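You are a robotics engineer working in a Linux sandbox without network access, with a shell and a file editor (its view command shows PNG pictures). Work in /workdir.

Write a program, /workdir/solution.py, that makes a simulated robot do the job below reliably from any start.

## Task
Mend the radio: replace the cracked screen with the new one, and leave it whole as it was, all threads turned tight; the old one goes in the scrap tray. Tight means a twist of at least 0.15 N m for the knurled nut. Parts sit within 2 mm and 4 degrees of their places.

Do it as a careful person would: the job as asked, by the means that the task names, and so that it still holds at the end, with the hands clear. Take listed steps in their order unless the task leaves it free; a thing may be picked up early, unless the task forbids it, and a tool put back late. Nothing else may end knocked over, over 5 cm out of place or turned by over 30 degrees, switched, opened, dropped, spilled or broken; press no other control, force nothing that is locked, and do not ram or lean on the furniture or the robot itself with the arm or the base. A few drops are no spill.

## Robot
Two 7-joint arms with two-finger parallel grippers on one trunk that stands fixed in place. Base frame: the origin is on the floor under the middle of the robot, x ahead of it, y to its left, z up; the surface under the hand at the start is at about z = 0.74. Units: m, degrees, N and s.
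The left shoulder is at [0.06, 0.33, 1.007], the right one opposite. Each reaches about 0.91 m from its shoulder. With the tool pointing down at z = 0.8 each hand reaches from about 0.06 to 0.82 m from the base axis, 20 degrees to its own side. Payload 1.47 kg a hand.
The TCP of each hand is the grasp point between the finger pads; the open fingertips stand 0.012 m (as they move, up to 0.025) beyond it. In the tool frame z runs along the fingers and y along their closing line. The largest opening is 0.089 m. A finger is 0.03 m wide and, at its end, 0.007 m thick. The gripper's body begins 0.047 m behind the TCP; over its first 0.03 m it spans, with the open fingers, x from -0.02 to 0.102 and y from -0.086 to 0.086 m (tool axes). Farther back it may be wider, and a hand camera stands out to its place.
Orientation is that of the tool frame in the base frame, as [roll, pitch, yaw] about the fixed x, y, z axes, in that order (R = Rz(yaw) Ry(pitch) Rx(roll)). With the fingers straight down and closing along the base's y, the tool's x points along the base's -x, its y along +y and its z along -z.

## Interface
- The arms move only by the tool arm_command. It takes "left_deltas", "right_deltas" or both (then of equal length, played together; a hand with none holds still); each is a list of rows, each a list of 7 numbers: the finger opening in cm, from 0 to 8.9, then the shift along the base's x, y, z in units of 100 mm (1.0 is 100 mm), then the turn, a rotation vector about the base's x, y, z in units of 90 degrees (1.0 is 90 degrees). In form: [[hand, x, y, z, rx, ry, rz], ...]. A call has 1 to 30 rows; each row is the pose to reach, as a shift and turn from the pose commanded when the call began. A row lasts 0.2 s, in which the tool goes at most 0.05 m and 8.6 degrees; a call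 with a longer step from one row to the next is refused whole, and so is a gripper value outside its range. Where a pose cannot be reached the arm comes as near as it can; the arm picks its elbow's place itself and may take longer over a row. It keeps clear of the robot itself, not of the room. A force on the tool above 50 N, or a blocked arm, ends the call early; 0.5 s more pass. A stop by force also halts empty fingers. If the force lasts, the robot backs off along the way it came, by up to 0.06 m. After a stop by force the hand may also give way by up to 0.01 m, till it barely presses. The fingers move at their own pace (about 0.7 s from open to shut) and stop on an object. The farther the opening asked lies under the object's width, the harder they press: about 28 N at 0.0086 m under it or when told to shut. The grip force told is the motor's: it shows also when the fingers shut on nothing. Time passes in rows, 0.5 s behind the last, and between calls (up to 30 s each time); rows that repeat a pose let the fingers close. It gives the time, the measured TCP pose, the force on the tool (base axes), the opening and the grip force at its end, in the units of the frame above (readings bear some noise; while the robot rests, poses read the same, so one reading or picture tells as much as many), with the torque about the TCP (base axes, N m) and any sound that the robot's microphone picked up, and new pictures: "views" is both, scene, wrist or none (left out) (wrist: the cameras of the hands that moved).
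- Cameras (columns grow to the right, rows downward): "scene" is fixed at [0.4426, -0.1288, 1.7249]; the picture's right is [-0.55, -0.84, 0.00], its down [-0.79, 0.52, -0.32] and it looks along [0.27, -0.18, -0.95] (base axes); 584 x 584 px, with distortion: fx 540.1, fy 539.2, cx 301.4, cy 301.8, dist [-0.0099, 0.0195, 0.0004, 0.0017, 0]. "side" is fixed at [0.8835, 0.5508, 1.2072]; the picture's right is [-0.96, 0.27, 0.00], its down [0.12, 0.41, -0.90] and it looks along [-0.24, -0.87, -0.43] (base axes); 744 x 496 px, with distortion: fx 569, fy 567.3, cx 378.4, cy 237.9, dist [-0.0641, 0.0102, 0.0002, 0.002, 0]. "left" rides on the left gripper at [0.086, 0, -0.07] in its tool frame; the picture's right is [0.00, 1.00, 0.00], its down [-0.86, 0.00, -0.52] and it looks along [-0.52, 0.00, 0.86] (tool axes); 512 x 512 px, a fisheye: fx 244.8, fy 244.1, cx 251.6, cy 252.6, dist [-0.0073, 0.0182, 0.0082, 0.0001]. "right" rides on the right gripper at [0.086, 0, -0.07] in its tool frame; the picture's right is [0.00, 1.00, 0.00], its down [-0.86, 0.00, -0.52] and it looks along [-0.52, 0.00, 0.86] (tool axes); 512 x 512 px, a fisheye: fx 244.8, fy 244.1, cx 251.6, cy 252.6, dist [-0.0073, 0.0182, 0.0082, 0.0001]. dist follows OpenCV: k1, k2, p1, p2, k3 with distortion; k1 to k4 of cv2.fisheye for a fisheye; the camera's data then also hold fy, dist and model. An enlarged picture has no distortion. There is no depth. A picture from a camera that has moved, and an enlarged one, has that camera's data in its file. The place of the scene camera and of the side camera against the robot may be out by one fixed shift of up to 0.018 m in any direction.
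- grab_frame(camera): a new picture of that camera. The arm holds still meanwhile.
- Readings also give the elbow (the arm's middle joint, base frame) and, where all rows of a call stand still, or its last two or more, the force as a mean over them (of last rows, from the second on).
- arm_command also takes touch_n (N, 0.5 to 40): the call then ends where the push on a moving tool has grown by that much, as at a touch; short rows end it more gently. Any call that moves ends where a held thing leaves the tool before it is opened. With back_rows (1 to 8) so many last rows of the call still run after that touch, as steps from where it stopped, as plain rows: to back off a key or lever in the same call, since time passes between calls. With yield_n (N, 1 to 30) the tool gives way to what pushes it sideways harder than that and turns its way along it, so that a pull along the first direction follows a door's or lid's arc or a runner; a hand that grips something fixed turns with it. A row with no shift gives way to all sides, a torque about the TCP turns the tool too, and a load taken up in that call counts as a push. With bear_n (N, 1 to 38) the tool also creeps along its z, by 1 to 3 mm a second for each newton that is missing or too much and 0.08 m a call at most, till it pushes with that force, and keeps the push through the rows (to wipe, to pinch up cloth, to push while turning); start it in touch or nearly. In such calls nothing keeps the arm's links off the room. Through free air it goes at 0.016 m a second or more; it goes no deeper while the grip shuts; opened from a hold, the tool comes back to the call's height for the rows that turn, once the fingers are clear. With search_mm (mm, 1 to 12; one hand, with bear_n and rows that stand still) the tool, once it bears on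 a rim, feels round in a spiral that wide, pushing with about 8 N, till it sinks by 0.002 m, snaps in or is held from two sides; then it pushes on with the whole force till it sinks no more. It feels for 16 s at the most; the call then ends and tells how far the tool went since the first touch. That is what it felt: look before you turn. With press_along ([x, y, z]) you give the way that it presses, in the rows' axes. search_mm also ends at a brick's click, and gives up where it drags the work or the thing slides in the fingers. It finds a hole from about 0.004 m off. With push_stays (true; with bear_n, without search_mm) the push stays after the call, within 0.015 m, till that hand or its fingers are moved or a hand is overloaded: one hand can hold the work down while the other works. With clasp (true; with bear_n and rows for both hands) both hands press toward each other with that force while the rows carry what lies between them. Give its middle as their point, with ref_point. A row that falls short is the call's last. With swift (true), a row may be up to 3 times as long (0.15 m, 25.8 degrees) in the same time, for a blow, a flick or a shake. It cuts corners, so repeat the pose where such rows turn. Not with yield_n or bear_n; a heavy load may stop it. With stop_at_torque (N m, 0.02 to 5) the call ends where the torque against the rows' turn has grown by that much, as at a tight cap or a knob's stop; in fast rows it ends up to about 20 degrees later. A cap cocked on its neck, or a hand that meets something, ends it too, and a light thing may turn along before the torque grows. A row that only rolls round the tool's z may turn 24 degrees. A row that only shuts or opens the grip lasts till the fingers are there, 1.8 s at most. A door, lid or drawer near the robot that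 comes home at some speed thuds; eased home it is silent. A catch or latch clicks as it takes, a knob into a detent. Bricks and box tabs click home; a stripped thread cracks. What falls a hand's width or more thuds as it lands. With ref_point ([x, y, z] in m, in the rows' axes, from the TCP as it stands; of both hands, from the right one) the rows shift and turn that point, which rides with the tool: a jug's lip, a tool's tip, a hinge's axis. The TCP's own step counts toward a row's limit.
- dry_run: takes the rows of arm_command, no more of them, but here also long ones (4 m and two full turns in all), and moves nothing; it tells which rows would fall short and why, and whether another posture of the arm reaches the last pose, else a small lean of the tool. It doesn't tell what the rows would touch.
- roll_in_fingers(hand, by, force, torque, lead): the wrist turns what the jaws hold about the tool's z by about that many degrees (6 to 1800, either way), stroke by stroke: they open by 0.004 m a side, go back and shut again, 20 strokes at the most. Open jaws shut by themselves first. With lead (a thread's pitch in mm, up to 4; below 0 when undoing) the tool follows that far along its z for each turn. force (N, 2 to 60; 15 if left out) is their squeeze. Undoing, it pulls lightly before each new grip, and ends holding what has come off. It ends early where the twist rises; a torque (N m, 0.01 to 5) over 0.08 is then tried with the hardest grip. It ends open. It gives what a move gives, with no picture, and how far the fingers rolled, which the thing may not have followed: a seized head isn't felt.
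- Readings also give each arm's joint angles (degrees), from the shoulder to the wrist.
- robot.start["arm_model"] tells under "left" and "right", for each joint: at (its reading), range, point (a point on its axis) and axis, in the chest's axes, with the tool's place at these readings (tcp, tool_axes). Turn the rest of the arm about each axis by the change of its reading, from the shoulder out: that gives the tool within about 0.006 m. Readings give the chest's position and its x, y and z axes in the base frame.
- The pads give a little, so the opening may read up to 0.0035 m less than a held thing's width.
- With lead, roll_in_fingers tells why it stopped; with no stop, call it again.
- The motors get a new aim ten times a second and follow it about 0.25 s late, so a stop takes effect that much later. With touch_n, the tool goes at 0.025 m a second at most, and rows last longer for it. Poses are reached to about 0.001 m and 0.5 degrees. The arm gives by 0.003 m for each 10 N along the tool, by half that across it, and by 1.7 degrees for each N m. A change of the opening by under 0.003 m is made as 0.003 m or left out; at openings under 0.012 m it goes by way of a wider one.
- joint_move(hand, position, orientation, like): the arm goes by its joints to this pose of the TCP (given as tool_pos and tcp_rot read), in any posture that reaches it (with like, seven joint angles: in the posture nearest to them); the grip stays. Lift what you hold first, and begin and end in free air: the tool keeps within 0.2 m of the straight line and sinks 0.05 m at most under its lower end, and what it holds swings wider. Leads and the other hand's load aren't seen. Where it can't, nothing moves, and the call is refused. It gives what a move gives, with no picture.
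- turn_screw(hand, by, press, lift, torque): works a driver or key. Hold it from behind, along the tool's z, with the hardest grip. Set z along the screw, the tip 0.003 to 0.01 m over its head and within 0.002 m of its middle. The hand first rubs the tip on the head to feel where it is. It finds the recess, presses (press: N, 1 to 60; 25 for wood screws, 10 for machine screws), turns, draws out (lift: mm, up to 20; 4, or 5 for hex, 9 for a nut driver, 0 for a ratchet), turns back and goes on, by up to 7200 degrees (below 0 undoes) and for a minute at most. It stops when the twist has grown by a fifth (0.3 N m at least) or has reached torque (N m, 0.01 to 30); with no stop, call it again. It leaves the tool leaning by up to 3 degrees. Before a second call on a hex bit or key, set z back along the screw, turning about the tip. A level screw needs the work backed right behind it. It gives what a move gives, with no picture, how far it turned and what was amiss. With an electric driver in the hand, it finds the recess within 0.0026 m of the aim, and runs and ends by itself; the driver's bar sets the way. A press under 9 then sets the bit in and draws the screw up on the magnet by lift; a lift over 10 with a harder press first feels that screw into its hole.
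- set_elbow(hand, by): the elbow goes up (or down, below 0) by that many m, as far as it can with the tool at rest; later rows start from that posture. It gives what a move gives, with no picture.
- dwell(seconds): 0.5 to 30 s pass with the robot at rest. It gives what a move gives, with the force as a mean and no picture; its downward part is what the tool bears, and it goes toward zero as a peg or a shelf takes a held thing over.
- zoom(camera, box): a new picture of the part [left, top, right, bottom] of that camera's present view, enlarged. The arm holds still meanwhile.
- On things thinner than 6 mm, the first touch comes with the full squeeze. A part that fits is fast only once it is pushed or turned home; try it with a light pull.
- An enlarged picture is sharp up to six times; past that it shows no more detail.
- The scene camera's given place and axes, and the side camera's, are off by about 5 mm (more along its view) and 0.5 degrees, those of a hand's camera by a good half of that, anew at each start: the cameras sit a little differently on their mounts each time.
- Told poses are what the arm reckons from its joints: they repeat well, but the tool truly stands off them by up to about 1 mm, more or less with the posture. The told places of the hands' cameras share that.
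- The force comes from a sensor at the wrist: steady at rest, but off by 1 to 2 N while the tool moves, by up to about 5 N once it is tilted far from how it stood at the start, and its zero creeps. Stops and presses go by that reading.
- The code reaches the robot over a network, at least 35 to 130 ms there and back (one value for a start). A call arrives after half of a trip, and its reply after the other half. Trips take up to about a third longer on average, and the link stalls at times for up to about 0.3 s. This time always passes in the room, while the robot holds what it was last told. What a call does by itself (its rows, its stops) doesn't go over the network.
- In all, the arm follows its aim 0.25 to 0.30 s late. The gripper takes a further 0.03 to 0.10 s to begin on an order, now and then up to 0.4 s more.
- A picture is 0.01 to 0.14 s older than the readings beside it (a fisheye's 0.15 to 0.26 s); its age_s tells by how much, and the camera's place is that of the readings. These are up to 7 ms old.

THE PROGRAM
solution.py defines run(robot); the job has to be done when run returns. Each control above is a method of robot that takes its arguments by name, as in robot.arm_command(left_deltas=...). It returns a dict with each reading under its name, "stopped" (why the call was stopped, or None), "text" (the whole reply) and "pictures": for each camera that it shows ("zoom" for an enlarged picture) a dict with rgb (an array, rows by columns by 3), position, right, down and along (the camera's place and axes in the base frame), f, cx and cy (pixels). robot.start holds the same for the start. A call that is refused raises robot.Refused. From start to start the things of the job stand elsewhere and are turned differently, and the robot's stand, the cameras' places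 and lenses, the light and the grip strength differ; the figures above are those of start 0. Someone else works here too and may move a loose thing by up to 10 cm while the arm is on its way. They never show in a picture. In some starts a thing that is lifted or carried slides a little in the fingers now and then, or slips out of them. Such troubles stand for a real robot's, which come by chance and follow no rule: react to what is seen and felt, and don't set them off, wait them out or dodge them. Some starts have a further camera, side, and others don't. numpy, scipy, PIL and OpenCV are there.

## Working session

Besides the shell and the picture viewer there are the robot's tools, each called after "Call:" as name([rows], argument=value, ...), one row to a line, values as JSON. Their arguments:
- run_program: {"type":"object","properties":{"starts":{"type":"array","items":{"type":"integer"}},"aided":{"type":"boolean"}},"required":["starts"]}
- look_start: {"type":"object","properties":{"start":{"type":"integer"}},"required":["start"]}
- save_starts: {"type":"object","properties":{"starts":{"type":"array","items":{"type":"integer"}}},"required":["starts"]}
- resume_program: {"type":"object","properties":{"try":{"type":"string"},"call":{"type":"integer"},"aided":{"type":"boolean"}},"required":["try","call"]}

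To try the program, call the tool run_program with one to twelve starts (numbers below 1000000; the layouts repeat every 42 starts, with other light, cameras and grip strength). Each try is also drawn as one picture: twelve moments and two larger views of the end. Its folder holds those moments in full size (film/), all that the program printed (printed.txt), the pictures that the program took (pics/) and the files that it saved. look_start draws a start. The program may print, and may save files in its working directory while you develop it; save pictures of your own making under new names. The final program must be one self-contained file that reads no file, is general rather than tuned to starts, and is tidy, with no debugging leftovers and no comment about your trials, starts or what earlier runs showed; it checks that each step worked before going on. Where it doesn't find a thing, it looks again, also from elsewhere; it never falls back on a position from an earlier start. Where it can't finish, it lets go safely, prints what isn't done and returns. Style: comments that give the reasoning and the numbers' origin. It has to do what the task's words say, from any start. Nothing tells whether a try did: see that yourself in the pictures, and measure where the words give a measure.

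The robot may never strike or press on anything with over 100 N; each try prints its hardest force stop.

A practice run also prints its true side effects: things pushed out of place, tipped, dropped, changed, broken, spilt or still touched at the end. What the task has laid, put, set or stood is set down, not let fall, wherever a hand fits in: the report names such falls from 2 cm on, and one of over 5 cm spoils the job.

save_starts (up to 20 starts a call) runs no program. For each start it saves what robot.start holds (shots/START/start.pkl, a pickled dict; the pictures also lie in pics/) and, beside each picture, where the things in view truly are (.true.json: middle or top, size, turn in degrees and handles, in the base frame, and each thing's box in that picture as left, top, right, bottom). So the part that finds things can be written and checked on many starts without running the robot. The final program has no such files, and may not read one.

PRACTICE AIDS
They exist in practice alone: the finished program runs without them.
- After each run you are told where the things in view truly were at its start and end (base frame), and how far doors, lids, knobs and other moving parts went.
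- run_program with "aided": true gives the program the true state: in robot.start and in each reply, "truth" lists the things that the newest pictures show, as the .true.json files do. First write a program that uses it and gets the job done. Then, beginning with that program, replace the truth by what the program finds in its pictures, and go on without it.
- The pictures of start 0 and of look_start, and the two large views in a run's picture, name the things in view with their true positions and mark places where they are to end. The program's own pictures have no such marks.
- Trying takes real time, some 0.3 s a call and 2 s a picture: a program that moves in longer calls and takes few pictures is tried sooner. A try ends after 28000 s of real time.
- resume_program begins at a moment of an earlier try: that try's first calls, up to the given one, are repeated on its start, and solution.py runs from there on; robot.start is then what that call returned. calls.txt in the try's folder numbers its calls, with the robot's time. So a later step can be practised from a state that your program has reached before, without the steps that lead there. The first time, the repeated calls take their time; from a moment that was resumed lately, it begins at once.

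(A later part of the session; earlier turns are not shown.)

Call:
run_program(starts=[86,87,88,90,91,92,93,96,97,98,99,100])

```text
start 86: the program ran to its end; ended at 732 s after 458 calls; force stops 0; side effects: none; picture: runs/026_start86/film.png
truly, at the start (base frame, m): radio body middle [0.469, -0.371, 0.773], turned -117.0 degrees; new screen middle [0.563, -0.141, 0.749], turned -129.0 degrees; screen frame middle [0.411, -0.341, 0.775], turned -117.0 degrees; face plate middle [0.452, -0.362, 0.783], turned -117.0 degrees; knurled nut middle [0.436, -0.282, 0.789], turned -117.0 degrees; knurled nut middle [0.378, -0.396, 0.789], turned -117.0 degrees; cracked screen middle [0.411, -0.341, 0.77], turned -117.0 degrees; scrap top [0.714, -0.029, 0.744], turned -57.0 degrees; scrap tray middle [0.714, -0.029, 0.752], turned -57.0 degrees
truly, at the end (base frame, m): radio body middle [0.47, -0.371, 0.773], turned -117.0 degrees; new screen middle [0.411, -0.341, 0.77], turned -117.0 degrees; screen frame middle [0.412, -0.341, 0.775], turned -117.0 degrees; face plate middle [0.453, -0.362, 0.783], turned -117.0 degrees; knurled nut middle [0.436, -0.282, 0.789], turned -67.0 degrees; knurled nut middle [0.379, -0.397, 0.789], turned -72.0 degrees; cracked screen middle [0.714, -0.03, 0.753], turned -155.0 degrees; scrap top [0.714, -0.029, 0.744], turned -57.0 degrees
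the radio is mended
END clock 732.5 calls 458

start 87: the program ran to its end; ended at 755 s after 451 calls; force stops 0; side effects: none; picture: runs/026_start87/film.png
truly, at the start (base frame, m): radio body middle [0.774, -0.238, 0.773], turned -65.0 degrees; new screen middle [0.48, -0.112, 0.749], turned 43.0 degrees; screen frame middle [0.715, -0.267, 0.775], turned -65.0 degrees; face plate middle [0.756, -0.247, 0.783], turned -65.0 degrees; knurled nut middle [0.684, -0.21, 0.789], turned -65.0 degrees; knurled nut middle [0.738, -0.326, 0.789], turned -65.0 degrees; cracked screen middle [0.715, -0.267, 0.77], turned -65.0 degrees; scrap top [0.811, 0.064, 0.744], turned -134.0 degrees; scrap tray middle [0.811, 0.064, 0.752], turned -134.0 degrees
truly, at the end (base frame, m): radio body middle [0.773, -0.239, 0.773], turned -65.0 degrees; new screen middle [0.714, -0.266, 0.77], turned 115.0 degrees; screen frame middle [0.715, -0.267, 0.775], turned -65.0 degrees; face plate middle [0.756, -0.247, 0.783], turned -65.0 degrees; knurled nut middle [0.683, -0.21, 0.789], turned 7.0 degrees; knurled nut middle [0.737, -0.326, 0.789], turned -10.0 degrees; cracked screen middle [0.812, 0.064, 0.753], turned -20.0 degrees; scrap top [0.811, 0.064, 0.744], turned -134.0 degrees
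the radio is mended
END clock 755.2 calls 451

start 88: the program ran to its end; ended at 734 s after 446 calls; force stops 0; side effects: none; picture: runs/026_start88/film.png
truly, at the start (base frame, m): radio body middle [0.632, -0.178, 0.773], turned -140.0 degrees; new screen middle [0.577, 0.003, 0.749], turned 131.0 degrees; screen frame middle [0.59, -0.128, 0.775], turned -140.0 degrees; face plate middle [0.619, -0.163, 0.783], turned -140.0 degrees; knurled nut middle [0.636, -0.084, 0.789], turned -140.0 degrees; knurled nut middle [0.538, -0.166, 0.789], turned -140.0 degrees; cracked screen middle [0.59, -0.128, 0.77], turned -140.0 degrees; scrap top [0.711, 0.052, 0.744], turned -70.0 degrees
truly, at the end (base frame, m): radio body middle [0.631, -0.177, 0.773], turned -140.0 degrees; new screen middle [0.59, -0.126, 0.77], turned -140.0 degrees; screen frame middle [0.59, -0.126, 0.775], turned -140.0 degrees; face plate middle [0.619, -0.161, 0.783], turned -140.0 degrees; knurled nut middle [0.636, -0.082, 0.789], turned -69.0 degrees; knurled nut middle [0.538, -0.164, 0.789], turned -94.0 degrees; cracked screen middle [0.711, 0.053, 0.753], turned 157.0 degrees; scrap top [0.711, 0.052, 0.744], turned -70.0 degrees
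the radio is mended
END clock 734.1 calls 446

start 90: the program ran to its end; ended at 735 s after 451 calls; force stops 0; side effects: none; picture: runs/026_start90/film.png
truly, at the start (base frame, m): radio body middle [0.585, -0.184, 0.773], turned -123.0 degrees; new screen middle [0.581, -0.008, 0.749], turned 145.0 degrees; screen frame middle [0.53, -0.148, 0.775], turned -123.0 degrees; face plate middle [0.569, -0.173, 0.783], turned -123.0 degrees; knurled nut middle [0.561, -0.092, 0.789], turned -123.0 degrees; knurled nut middle [0.492, -0.2, 0.789], turned -123.0 degrees; cracked screen middle [0.53, -0.148, 0.77], turned -123.0 degrees; scrap top [0.643, 0.157, 0.744], turned -72.0 degrees; scrap tray middle [0.643, 0.157, 0.752], turned -72.0 degrees
truly, at the end (base frame, m): radio body middle [0.584, -0.182, 0.773], turned -123.0 degrees; new screen middle [0.529, -0.147, 0.77], turned 57.0 degrees; screen frame middle [0.529, -0.147, 0.775], turned -123.0 degrees; face plate middle [0.568, -0.172, 0.783], turned -123.0 degrees; knurled nut middle [0.56, -0.091, 0.789], turned -62.0 degrees; knurled nut middle [0.49, -0.198, 0.789], turned -80.0 degrees; cracked screen middle [0.642, 0.157, 0.753], turned 163.0 degrees; scrap top [0.643, 0.157, 0.744], turned -72.0 degrees
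put the cracked screen in the scrap tray: the cracked screen does not show in the tray
the radio is mended
END clock 735.2 calls 451

start 91: the program ran to its end; ended at 765 s after 448 calls; force stops 0; side effects: none; picture: runs/026_start91/film.png
truly, at the start (base frame, m): radio body middle [0.547, -0.168, 0.773], turned -159.0 degrees; new screen middle [0.4, 0.102, 0.749], turned 95.0 degrees; screen frame middle [0.524, -0.107, 0.775], turned -159.0 degrees; face plate middle [0.541, -0.15, 0.783], turned -159.0 degrees; knurled nut middle [0.583, -0.081, 0.789], turned -159.0 degrees; knurled nut middle [0.463, -0.126, 0.789], turned -159.0 degrees; cracked screen middle [0.524, -0.107, 0.77], turned -159.0 degrees; scrap top [0.674, 0.13, 0.744], turned 136.0 degrees; scrap tray middle [0.674, 0.13, 0.752], turned 136.0 degrees
truly, at the end (base frame, m): radio body middle [0.548, -0.169, 0.773], turned -161.0 degrees; new screen middle [0.527, -0.107, 0.77], turned 19.0 degrees; screen frame middle [0.527, -0.106, 0.775], turned -162.0 degrees; face plate middle [0.542, -0.151, 0.783], turned -161.0 degrees; knurled nut middle [0.586, -0.082, 0.789], turned -104.0 degrees; knurled nut middle [0.464, -0.124, 0.789], turned -111.0 degrees; cracked screen middle [0.674, 0.13, 0.753], turned 162.0 degrees; scrap top [0.674, 0.13, 0.744], turned 136.0 degrees
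the radio is mended
END clock 764.8 calls 448

start 92: the program ran to its end; ended at 716 s after 435 calls; force stops 0; side effects: none; picture: runs/026_start92/film.png
truly, at the start (base frame, m): radio body middle [0.574, -0.186, 0.773], turned -75.0 degrees; new screen middle [0.652, -0.031, 0.749], turned 117.0 degrees; screen frame middle [0.511, -0.203, 0.775], turned -75.0 degrees; face plate middle [0.555, -0.191, 0.783], turned -75.0 degrees; knurled nut middle [0.49, -0.143, 0.789], turned -75.0 degrees; knurled nut middle [0.524, -0.266, 0.789], turned -75.0 degrees; cracked screen middle [0.511, -0.203, 0.77], turned -75.0 degrees; scrap top [0.351, -0.004, 0.744], turned -132.0 degrees; scrap tray middle [0.351, -0.004, 0.752], turned -132.0 degrees
truly, at the end (base frame, m): radio body middle [0.573, -0.188, 0.773], turned -75.0 degrees; new screen middle [0.51, -0.206, 0.77], turned 105.0 degrees; screen frame middle [0.51, -0.206, 0.775], turned -75.0 degrees; face plate middle [0.554, -0.194, 0.783], turned -75.0 degrees; knurled nut middle [0.489, -0.145, 0.789], turned -28.0 degrees; knurled nut middle [0.523, -0.268, 0.789], turned -7.0 degrees; cracked screen middle [0.35, -0.004, 0.753], turned -132.0 degrees; scrap top [0.351, -0.004, 0.744], turned -132.0 degrees
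the radio is mended
END clock 715.6 calls 435

start 93: the program ran to its end; ended at 756 s after 456 calls; force stops 0; side effects: none; picture: runs/026_start93/film.png
truly, at the start (base frame, m): radio body middle [0.709, -0.266, 0.773], turned -50.0 degrees; new screen middle [0.586, -0.062, 0.749], turned 20.0 degrees; screen frame middle [0.658, -0.308, 0.775], turned -50.0 degrees; face plate middle [0.694, -0.279, 0.783], turned -50.0 degrees; knurled nut middle [0.614, -0.262, 0.789], turned -50.0 degrees; knurled nut middle [0.696, -0.36, 0.789], turned -50.0 degrees; cracked screen middle [0.658, -0.308, 0.77], turned -50.0 degrees; scrap top [0.741, 0.158, 0.744], turned -61.0 degrees; scrap tray middle [0.741, 0.158, 0.752], turned -61.0 degrees
truly, at the end (base frame, m): radio body middle [0.709, -0.268, 0.773], turned -51.0 degrees; new screen middle [0.658, -0.31, 0.77], turned -51.0 degrees; screen frame middle [0.659, -0.31, 0.775], turned -51.0 degrees; face plate middle [0.694, -0.281, 0.783], turned -51.0 degrees; knurled nut middle [0.614, -0.262, 0.789], turned 27.0 degrees; knurled nut middle [0.695, -0.362, 0.789], turned -3.0 degrees; cracked screen middle [0.74, 0.158, 0.753], turned -14.0 degrees; scrap top [0.741, 0.158, 0.744], turned -61.0 degrees
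the radio is mended
END clock 756.5 calls 456

start 96: the program ran to its end; ended at 724 s after 445 calls; force stops 0; side effects: none; picture: runs/026_start96/film.png
truly, at the start (base frame, m): radio body middle [0.398, -0.092, 0.773], turned -76.0 degrees; new screen middle [0.424, 0.072, 0.749], turned -177.0 degrees; screen frame middle [0.334, -0.108, 0.775], turned -76.0 degrees; face plate middle [0.378, -0.097, 0.783], turned -76.0 degrees; knurled nut middle [0.314, -0.047, 0.789], turned -76.0 degrees; knurled nut middle [0.346, -0.171, 0.789], turned -76.0 degrees; cracked screen middle [0.334, -0.108, 0.77], turned -76.0 degrees; scrap top [0.618, 0.022, 0.744], turned -98.0 degrees; scrap tray middle [0.618, 0.022, 0.752], turned -98.0 degrees
truly, at the end (base frame, m): radio body middle [0.397, -0.092, 0.773], turned -76.0 degrees; new screen middle [0.334, -0.108, 0.77], turned 104.0 degrees; screen frame middle [0.334, -0.107, 0.775], turned -76.0 degrees; face plate middle [0.379, -0.096, 0.783], turned -76.0 degrees; knurled nut middle [0.314, -0.047, 0.789], turned -18.0 degrees; knurled nut middle [0.345, -0.171, 0.789], turned -20.0 degrees; cracked screen middle [0.617, 0.022, 0.753], turned -148.0 degrees; scrap top [0.618, 0.022, 0.744], turned -98.0 degrees
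fit the screen frame: the fingers did not shut on the screen frame
the radio is mended
END clock 723.9 calls 445

start 97: the program ran to its end; ended at 777 s after 462 calls; force stops 0; side effects: none; picture: runs/026_start97/film.png
truly, at the start (base frame, m): radio body middle [0.672, -0.114, 0.773], turned -91.0 degrees; new screen middle [0.406, 0.133, 0.749], turned 106.0 degrees; screen frame middle [0.606, -0.113, 0.775], turned -91.0 degrees; face plate middle [0.652, -0.114, 0.783], turned -91.0 degrees; knurled nut middle [0.603, -0.049, 0.789], turned -91.0 degrees; knurled nut middle [0.601, -0.177, 0.789], turned -91.0 degrees; cracked screen middle [0.606, -0.113, 0.77], turned -91.0 degrees; scrap top [0.631, 0.126, 0.744], turned 2.0 degrees; scrap tray middle [0.631, 0.126, 0.752], turned 2.0 degrees
truly, at the end (base frame, m): radio body middle [0.669, -0.113, 0.773], turned -91.0 degrees; new screen middle [0.604, -0.111, 0.77], turned 89.0 degrees; screen frame middle [0.604, -0.111, 0.775], turned -91.0 degrees; face plate middle [0.65, -0.112, 0.783], turned -91.0 degrees; knurled nut middle [0.601, -0.048, 0.789], turned -38.0 degrees; knurled nut middle [0.598, -0.176, 0.789], turned -30.0 degrees; cracked screen middle [0.631, 0.126, 0.753], turned 160.0 degrees; scrap top [0.631, 0.126, 0.744], turned 2.0 degrees
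the radio is mended
END clock 776.9 calls 462

start 98: the program ran to its end; ended at 734 s after 452 calls; force stops 0; side effects: none; picture: runs/026_start98/film.png
truly, at the start (base frame, m): radio body middle [0.697, -0.429, 0.773], turned -30.0 degrees; new screen middle [0.707, -0.22, 0.749], turned 11.0 degrees; screen frame middle [0.664, -0.486, 0.775], turned -30.0 degrees; face plate middle [0.687, -0.446, 0.783], turned -30.0 degrees; knurled nut middle [0.607, -0.457, 0.789], turned -30.0 degrees; knurled nut middle [0.718, -0.521, 0.789], turned -30.0 degrees; cracked screen middle [0.664, -0.486, 0.77], turned -30.0 degrees; scrap top [0.612, -0.091, 0.744], turned -16.0 degrees; scrap tray middle [0.612, -0.091, 0.752], turned -16.0 degrees
truly, at the end (base frame, m): radio body middle [0.696, -0.43, 0.773], turned -30.0 degrees; new screen middle [0.664, -0.487, 0.77], turned -30.0 degrees; screen frame middle [0.664, -0.488, 0.775], turned -30.0 degrees; face plate middle [0.687, -0.448, 0.783], turned -30.0 degrees; knurled nut middle [0.606, -0.459, 0.789], turned 35.0 degrees; knurled nut middle [0.718, -0.522, 0.789], turned 21.0 degrees; cracked screen middle [0.611, -0.09, 0.753], turned 24.0 degrees; scrap top [0.612, -0.091, 0.744], turned -16.0 degrees
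screw the left nut on tight: the fingers did not shut on the left nut
the radio is mended
END clock 733.7 calls 452

start 99: the program ran to its end; ended at 775 s after 457 calls; force stops 0; side effects: none; picture: runs/026_start99/film.png
truly, at the start (base frame, m): radio body middle [0.67, -0.221, 0.773], turned -44.0 degrees; new screen middle [0.674, -0.013, 0.749], turned 152.0 degrees; screen frame middle [0.625, -0.268, 0.775], turned -44.0 degrees; face plate middle [0.657, -0.235, 0.783], turned -44.0 degrees; knurled nut middle [0.576, -0.227, 0.789], turned -44.0 degrees; knurled nut middle [0.668, -0.315, 0.789], turned -44.0 degrees; cracked screen middle [0.625, -0.268, 0.77], turned -44.0 degrees; scrap top [0.86, 0.164, 0.744], turned -133.0 degrees
truly, at the end (base frame, m): radio body middle [0.669, -0.221, 0.773], turned -45.0 degrees; new screen middle [0.624, -0.268, 0.77], turned 135.0 degrees; screen frame middle [0.624, -0.268, 0.775], turned -44.0 degrees; face plate middle [0.656, -0.236, 0.783], turned -45.0 degrees; knurled nut middle [0.575, -0.226, 0.789], turned -14.0 degrees; knurled nut middle [0.666, -0.316, 0.789], turned 27.0 degrees; cracked screen middle [0.859, 0.163, 0.753], turned -12.0 degrees; scrap top [0.86, 0.164, 0.744], turned -133.0 degrees
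put the cracked screen in the scrap tray: the cracked screen does not show in the tray
the radio is mended
END clock 775.4 calls 457

start 100: the program ran to its end; ended at 761 s after 468 calls; force stops 0; side effects: none; picture: runs/026_start100/film.png
truly, at the start (base frame, m): radio body middle [0.675, -0.175, 0.773], turned -53.0 degrees; new screen middle [0.452, -0.23, 0.749], turned -19.0 degrees; screen frame middle [0.623, -0.214, 0.775], turned -53.0 degrees; face plate middle [0.659, -0.187, 0.783], turned -53.0 degrees; knurled nut middle [0.581, -0.166, 0.789], turned -53.0 degrees; knurled nut middle [0.658, -0.268, 0.789], turned -53.0 degrees; cracked screen middle [0.623, -0.214, 0.77], turned -53.0 degrees; scrap top [0.5, 0.107, 0.744], turned 174.0 degrees; scrap tray middle [0.5, 0.107, 0.752], turned 174.0 degrees
truly, at the end (base frame, m): radio body middle [0.673, -0.176, 0.773], turned -54.0 degrees; new screen middle [0.62, -0.214, 0.77], turned -54.0 degrees; screen frame middle [0.621, -0.214, 0.775], turned -54.0 degrees; face plate middle [0.658, -0.188, 0.783], turned -54.0 degrees; knurled nut middle [0.579, -0.165, 0.789], turned 14.0 degrees; knurled nut middle [0.654, -0.269, 0.789], turned 4.0 degrees; cracked screen middle [0.501, 0.106, 0.753], turned 44.0 degrees; scrap top [0.5, 0.107, 0.744], turned 174.0 degrees
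fit the screen frame: the fingers did not shut on the screen frame
the radio is mended
END clock 760.6 calls 468
```

```bash
cd /workdir && for s in 90 99; do echo == $s; grep -B7 -A8 "does not show" runs/026_start$s/log.txt | grep -v "^    " | cut -c1-170; done; for s in 96 100 98; do echo == $s; grep -B7 -A12 "did not shut" runs/026_start$s/log.txt | sed 's/  */ /g' | cut -c1-200; done
```

```text
== 90
  [ 376.0 #223] recog SCREEN sight<look (642.3 156.0 743.5 | 0.0 0.0 163.5) d (-3.0 -1.8 3.5 | 0.0 0.0 0.1) q 0.96 pic 223
put the cracked screen in the scrap tray: the cracked screen does not show in the tray
  [ 377.7 #225] recog TRAY sight<look (643.0 156.6 738.7 | 0.0 0.0 107.8) d (0.1 -4.3 -1.3 | 0.0 0.0 -0.1) q 0.96 pic 225
  [ 379.4 #227] recog SCREEN sight<look (642.2 156.0 743.9 | 0.0 0.0 163.5) d (0.2 0.1 3.9 | 0.0 0.0 -0.0) q 0.97 pic 227
done: put the cracked screen in the scrap tray
  [ 379.4 #227] step fit the new screen
  [ 382.3 #229] recog BODY sight<look (567.6 -172.6 739.3 | 0.0 0.0 -122.8) d (0.1 0.1 -0.7 | 0.0 0.0 0.0) q 0.88 pic 229
== 99
  [ 405.2 #229] recog SCREEN sight<look (860.0 164.4 744.7 | 0.0 0.0 -12.1) d (2.0 2.5 4.7 | 0.0 0.0 -0.4) q 0.98 pic 229
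put the cracked screen in the scrap tray: the cracked screen does not show in the tray
  [ 406.7 #231] recog TRAY sight<look (860.5 165.1 739.0 | 0.0 0.0 47.3) d (4.0 -0.4 -1.0 | 0.0 0.0 -0.0) q 0.96 pic 231
  [ 408.1 #233] recog SCREEN sight<look (859.9 164.3 744.9 | 0.0 0.0 -12.2) d (-0.0 -0.1 4.9 | 0.0 0.0 -0.0) q 0.98 pic 233
done: put the cracked screen in the scrap tray
  [ 408.1 #233] step fit the new screen
  [ 411.5 #235] recog BODY sight<look (656.9 -234.0 739.6 | 0.0 0.0 -44.3) d (-0.0 0.1 -0.4 | 0.0 0.0 0.0) q 0.83 pic 235
== 96
 [ 378.4 #230] recog FRAME sight<look (339.1 160.9 739.7 | 0.0 0.0 -74.6) d (-1.1 -0.7 -0.3 | 0.0 0.0 0.1) q 1.00 pic 230
 [ 381.0 #231] r move 9 [ 6.2 19.03 35.57 0.03 0.12 -0.02 45.13] -> [338.8 160.6 843.6] [-180.0, 0.1, 105.2] F [0.7, 0.0, -0.3] Mz 0.0 w 0.0619 g 0.1 j 55 25 5 -42 | 
 [ 381.0 #232] fit FRAME confirm<pick (339.9 160.5 738.4 | 0.0 0.0 -74.7) d (0.5 0.7 -1.3 | 0.0 0.0 -0.1) q 0.96 pic 232
 [ 382.5 #233] r move 4 [ 6.2 0.89 -0.25 0.12 0.03 0.01 -0.04] -> [339.8 160.5 843.7] [-180.0, 0.1, 105.2] F [0.7, 0.4, -0.1] Mz -0.01 w 0.0619 g 0.0 j 55 26 5 -42 | 
 [ 386.3 #234] r move 16 [ 6.2 0.03 0.01 -78.48 0.03 0.01 0.04] {'touch_n': 5} -> [340.1 160.7 765.5] [-180.0, 0.2, 105.2] F [0.7, 0.2, -0.1] Mz 0.01 w 0.0619 g 0.1 j 55 34 5 -41 | 
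 [ 387.5 #235] r set_fingers 1 [0. 0. 0. 0. 0. 0. 0.] -> [340. 160.5 765.3] [-180.0, 0.2, 105.2] F [0.5, 0.3, -0.1] Mz 0.01 w 0.0 g 21.0 j 55 34 5 -41 | 
 [ 388.7 #236] r set_fingers 1 [6.2 0. 0. 0. 0. 0. 0. ] -> [340. 160.6 765.5] [-180.0, 0.2, 105.2] F [0.5, 0.4, -0.1] Mz 0.0 w 0.0619 g 0.1 j 55 34 5 -41 | 
fit the screen frame: the fingers did not shut on the screen frame
 [ 390.5 #237] r move 6 [ 6.2 0. 0. 78.57 0. 0. 0. ] -> [339.7 160.5 844.3] [-180.0, 0.0, 105.3] F [0.5, 0.3, -0.4] Mz -0.01 w 0.0619 g 0.0 j 55 25 5 -42 | 
 [ 393.6 #238] r move 12 [ 6.2 26.18 -265.86 62. 0. -0. -69.04] -> [ 366.4 -105.5 906.3] [179.8, -0.1, 36.4] F [0.3, 0.3, -0.4] Mz -0.01 w 0.0619 g 0.0 j 42 -12 -6 1 | 
 [ 393.6 #239] recog BODY sight<look (378.5 -96.6 739.6 | 0.0 0.0 -75.3) d (0.3 0.3 -0.4 | 0.0 0.0 -0.1) q 0.90 pic 239
 [ 396.3 #240] r move 10 [ 6.2 -46.1 231.17 -62.09 0.02 0.07 23.97] -> [320.1 126.3 843.7] [-180.0, 0.0, 60.4] F [0.5, 0.2, 0.0] Mz -0.01 w 0.0619 g 0.1 j 57 19 2 0 | 
 [ 396.3 #241] recog FRAME sight<look (364.4 229.3 746.0 | 0.0 0.0 -154.7) d (-59.9 41.8 6.0 | 0.0 0.0 -80.0) q 0.72 pic 241
 [ 398.1 #242] r move 5 [ 6.2 25.18 68.23 4.12 -0. -0. 1.12] -> [344.9 194.3 848.2] [180.0, 0.0, 61.4] F [0.4, 0.4, -0.3] Mz 0.0 w 0.0619 g 0.1 j 58 31 3 1 | 
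 [ 398.1 #243] recog FRAME sight<look (350.9 233.8 740.6 | 0.0 0.0 -64.8) d (10.3 -9.8 0.6 | 0.0 0.0 89.9) q 1.00 pic 243
 [ 399.8 #244] r move 4 [ 6.2 -12.6 4. -4.08 -0. -0. 1.28] -> [332.8 198. 843.9] [180.0, 0.0, 62.9] F [0.6, 0.4, -0.3] Mz -0.01 w 0.0619 g 0.1 j 59 31 4 1 | 
 [ 399.8 #245] recog FRAME sight<look (350.8 233.7 740.3 | 0.0 0.0 -64.7) d (0.0 -0.1 0.3 | 0.0 0.0 0.1) q 0.99 pic 245
 [ 402.5 #246] r move 10 [ 6.2 18.13 35.54 0.03 -0. 0. 52.55] -> [350.4 233.5 844.1] [-180.0, 0.2, 115.2] F [0.3, 0.6, 0.0] Mz 0.0 w 0.0619 g 0.1 j 52 39 13 -46 | 
 [ 402.5 #247] fit FRAME confirm<pick (351.2 233.0 738.6 | 0.0 0.0 -64.8) d (0.8 0.1 -1.8 | 0.0 0.0 -0.1) q 0.96 pic 247
 [ 404.1 #248] r move 4 [ 6.2 0.52 -0.64 -0.03 0.05 0.03 -0.1 ] -> [351.5 233.7 844.3] [-180.0, 0.2, 115.2] F [0.5, 0.5, 0.0] Mz 0.0 w 0.0619 g 0.1 j 52 39 13 -46 | 
== 100
 [ 383.8 #230] recog FRAME sight<look (640.3 9.1 740.9 | 0.0 0.0 -54.4) d (0.9 -0.3 0.9 | 0.0 0.0 -0.1) q 0.99 pic 230
 [ 387.4 #231] r move 14 [ 6.2 34.76 19.41 0.03 0.01 -0.1 -84.79] -> [640. 9.3 843.7] [179.9, 0.1, -54.3] F [0.4, -0.2, 0.4] Mz 0.0 w 0.0619 g 0.0 j 25 48 8 87 | 
 [ 387.4 #232] fit FRAME confirm<pick (640.3 9.4 741.1 | 0.0 0.0 -54.4) d (-0.2 0.1 0.2 | 0.0 0.0 0.0) q 0.80 pic 232
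 [ 388.9 #233] r move 4 [ 6.2 0.06 0.19 0.09 -0.01 -0.04 -0.01] -> [640. 9.3 843.7] [179.9, 0.1, -54.3] F [0.2, -0.3, 0.4] Mz 0.0 w 0.0619 g 0.1 j 25 48 8 87 | 
 [ 392.8 #234] r move 16 [ 6.2 0.08 0.02 -75.83 -0.01 -0.04 -0.03] {'touch_n': 5} -> [640.4 9.3 767.5] [179.8, 0.1, -54.3] F [0.3, -0.3, 0.5] Mz -0.01 w 0.0619 g 0.1 j 25 54 7 88 | 
 [ 394.0 #235] r set_fingers 1 [0. 0. 0. 0. 0. 0. 0.] -> [640.7 9.7 768.2] [180.0, -0.2, -54.3] F [0.1, 0.0, 0.2] Mz 0.0 w 0.0 g 22.7 j 25 54 7 88 | 
 [ 395.4 #236] r set_fingers 1 [6.2 0. 0. 0. 0. 0. 0. ] -> [640.6 9.7 768.1] [180.0, -0.2, -54.3] F [0.0, 0.0, 0.2] Mz -0.01 w 0.0624 g 0.0 j 25 54 7 88 | 
fit the screen frame: the fingers did not shut on the screen frame
 [ 397.2 #237] r move 6 [ 6.2 0. 0. 75.92 0. 0. 0. ] -> [640. 9.3 843.3] [179.9, -0.2, -54.3] F [0.1, 0.1, 0.2] Mz -0.02 w 0.0624 g 0.1 j 25 48 7 87 | 
 [ 400.2 #238] r move 12 [ 6.2 3.52 -199.65 62. 0. -0. 67.84] -> [ 644. -190. 906.1] [-180.0, -0.3, 13.4] F [0.2, -0.2, 0.4] Mz -0.01 w 0.0624 g 0.0 j -2 29 20 6 | 
 [ 400.2 #239] recog BODY sight<look (658.6 -186.9 739.9 | 0.0 0.0 -53.6) d (0.3 0.1 -0.1 | 0.0 0.0 -0.1) q 0.87 pic 239
 [ 402.7 #240] r move 8 [ 6.2 -38.12 179.37 -62.03 -0.03 0.08 16.88] -> [605.7 -10.6 844. ] [-179.9, -0.2, 30.2] F [0.2, -0.2, 0.5] Mz -0.01 w 0.0624 g 0.1 j 13 40 23 9 | 
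 [ 402.7 #241] recog FRAME sight<look (689.9 -36.9 741.4 | 0.0 0.0 -51.6) d (66.5 13.4 1.4 | 0.0 0.0 2.8) q 1.00 pic 241
 [ 404.5 #242] r move 5 [ 6.2 47.88 -42.99 0. -0.05 0.04 -5.33] -> [653.1 -53.6 843.7] [-180.0, 0.0, 24.8] F [0.0, -0.1, 0.4] Mz -0.02 w 0.0624 g 0.1 j 11 45 20 8 | 
 [ 404.5 #243] recog FRAME sight<look (690.2 -37.1 740.6 | 0.0 0.0 -51.5) d (0.4 0.1 0.6 | 0.0 0.0 0.0) q 1.00 pic 243
 [ 407.9 #244] r move 13 [ 6.2 36.73 16.57 0.09 -0. 0. -76.44] -> [690.4 -37. 843.9] [-179.9, 0.3, -51.3] F [0.4, 0.0, 0.4] Mz -0.02 w 0.0624 g 0.1 j 21 55 5 78 | 
 [ 407.9 #245] fit FRAME confirm<pick (690.4 -36.9 741.1 | 0.0 0.0 -51.6) d (-0.1 0.3 0.5 | 0.0 0.0 -0.1) q 0.80 pic 245
 [ 409.5 #246] r move 4 [ 6.2 0.12 0.2 0.03 -0.09 -0.03 -0.12] -> [690.3 -37. 844. ] [-179.9, 0.3, -51.7] F [0.1, -0.1, 0.3] Mz -0.02 w 0.0624 g 0.0 j 21 55 5 78 | 
 [ 413.4 #247] r move 16 [ 6.2 0.02 0.03 -75.86 -0.09 -0.03 0.03] {'touch_n': 5} -> [690.8 -36.9 768.3] [-179.9, -0.2, -51.7] F [0.2, 0.1, 0.4] Mz 0.0 w 0.0624 g 0.1 j 20 60 7 80 | 
 [ 415.1 #248] r set_fingers 1 [0. 0. 0. 0. 0. 0. 0.] -> [690.8 -37.1 768.2] [-179.8, -0.2, -51.7] F [0.2, -0.1, 0.4] Mz -0.01 w 0.0451 g 27.7 j 20 60 7 80 | 
== 98
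 [ 447.4 #278] recog NUT sight<look (495.2 -394.8 739.9 | 0.0 0.0 -15.4) d (0.2 0.2 -0.1 | 0.0 0.0 -0.0) q 1.00 pic 278
 [ 449.1 #279] r move 5 [ 4.13 39.84 -5.81 0.09 0.02 -0.04 -6.84] -> [ 494.7 -394.6 843.6] [-180.0, 0.1, -15.3] F [-1.1, -0.3, 0.4] Mz 0.01 w 0.0413 g 0.0 j -17 5 9 7 | 
 [ 449.1 #280] fit NUT confirm<pick (495.1 -394.6 739.9 | 0.0 0.0 -15.4) d (-0.2 0.2 -0.0 | 0.0 0.0 -0.0) q 1.00 pic 280
 [ 450.6 #281] r move 4 [ 4.13 -0.01 0.16 0.12 -0.01 -0.03 -0.03] -> [ 494.6 -394.6 843.6] [-180.0, 0.1, -15.3] F [-1.0, -0.3, 0.4] Mz 0.01 w 0.0413 g 0.0 j -17 5 9 7 | 
 [ 454.4 #282] r move 16 [ 4.13 0.14 -0. -75.99 -0.01 -0.03 -0.03] {'touch_n': 5} -> [ 495.3 -394.9 767.6] [-180.0, 0.1, -15.3] F [-0.7, -0.7, 0.4] Mz 0.01 w 0.0413 g 0.0 j -16 15 7 9 | 
 [ 455.6 #283] r set_fingers 1 [0. 0. 0. 0. 0. 0. 0.] -> [ 495.3 -395. 767.6] [-180.0, 0.1, -15.3] F [-0.7, -0.7, 0.4] Mz 0.02 w 0.0 g 15.1 j -16 15 7 9 | 
 [ 456.8 #284] r set_fingers 1 [4.13 0. 0. 0. 0. 0. 0. ] -> [ 495.3 -395. 767.6] [-180.0, 0.1, -15.3] F [-0.7, -0.8, 0.5] Mz 0.01 w 0.0416 g 0.1 j -16 15 7 9 | 
screw the left nut on tight: the fingers did not shut on the left nut
 [ 458.6 #285] r move 6 [ 4.13 0. 0. 76.11 0. 0. 0. ] -> [ 495. -394.3 844.4] [-180.0, 0.0, -15.3] F [-0.6, -0.9, 0.5] Mz 0.0 w 0.0416 g 0.1 j -16 4 8 7 | 
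 [ 461.0 #286] r move 9 [ 4.13 177.86 -48.09 78. 0. -0. 4.98] -> [ 672.9 -442.4 922. ] [180.0, 0.0, -10.5] F [-0.9, -0.5, 0.6] Mz 0.01 w 0.0416 g 0.1 j -17 32 10 3 | 
 [ 461.0 #287] recog PLATE sight<look (687.7 -445.4 766.1 | 0.0 0.0 -29.8) d (0.0 0.0 0.1 | 0.0 0.0 0.1) q 0.99 pic 287
 [ 463.5 #288] r move 9 [ 4.13 -217.42 53.87 -78. -0. -0. 2. ] -> [ 456.3 -388.8 844. ] [-179.9, 0.0, -8.4] F [-0.9, -0.5, 0.7] Mz 0.01 w 0.0416 g 0.1 j -19 -1 11 0 | 
 [ 463.5 #289] recog NUT sight<look (495.1 -394.6 740.0 | 0.0 0.0 -15.4) d (0.0 0.0 0.0 | 0.0 0.0 -0.0) q 0.00 pic 289
 [ 465.6 #290] r move 7 [ 4.13 39.33 -5.86 126. -0.03 0. -0.01] -> [ 494.9 -394.7 970. ] [-179.9, 0.0, -8.4] F [-0.8, -0.4, 0.4] Mz 0.0 w 0.0416 g 0.0 j -19 -5 10 -1 | 
 [ 465.6 #291] cand NUT 0.94(562 -329 740) 0.23(348 -465 740) 0.22(350 -439 740) 0.17(347 -257 740)
 [ 467.6 #292] r move 6 [ 4.13 67.05 65.03 0. -0.03 0. 8.48] -> [ 562. -329.4 969.9] [-179.9, 0.1, 0.2] F [-0.8, -0.7, 0.5] Mz 0.0 w 0.0416 g 0.1 j -14 6 15 1 | 
 [ 467.6 #293] recog NUT sight<suggested (560.7 -329.7 739.5 | 0.0 0.0 0.0) d (-1.3 -0.1 -0.5 | 0.0 0.0 0.0) q 1.00 pic 293
 [ 469.7 #294] r move 7 [ 4.13 -41.31 -0.16 -125.97 -0.03 -0.03 -0.05] -> [ 520.4 -330.1 844.4] [-179.9, -0.1, 0.2] F [-0.8, -0.5, 0.6] Mz 0.0 w 0.0416 g 0.0 j -14 8 14 1 | 
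 [ 469.7 #295] recog NUT sight<look (561.2 -329.5 739.7 | 0.0 0.0 0.0) d (0.5 0.2 -0.3 | 0.0 0.0 0.0) q 1.00 pic 295
 [ 471.4 #296] r move 5 [ 4.13 40.57 0.32 -0.12 -0.03 0.03 -0.09] -> [ 561.3 -329.7 843.8] [-179.9, -0.1, 0.2] F [-0.8, -0.5, 0.8] Mz 0.01 w 0.0416 g 0.0 j -13 15 13 3 | 
```

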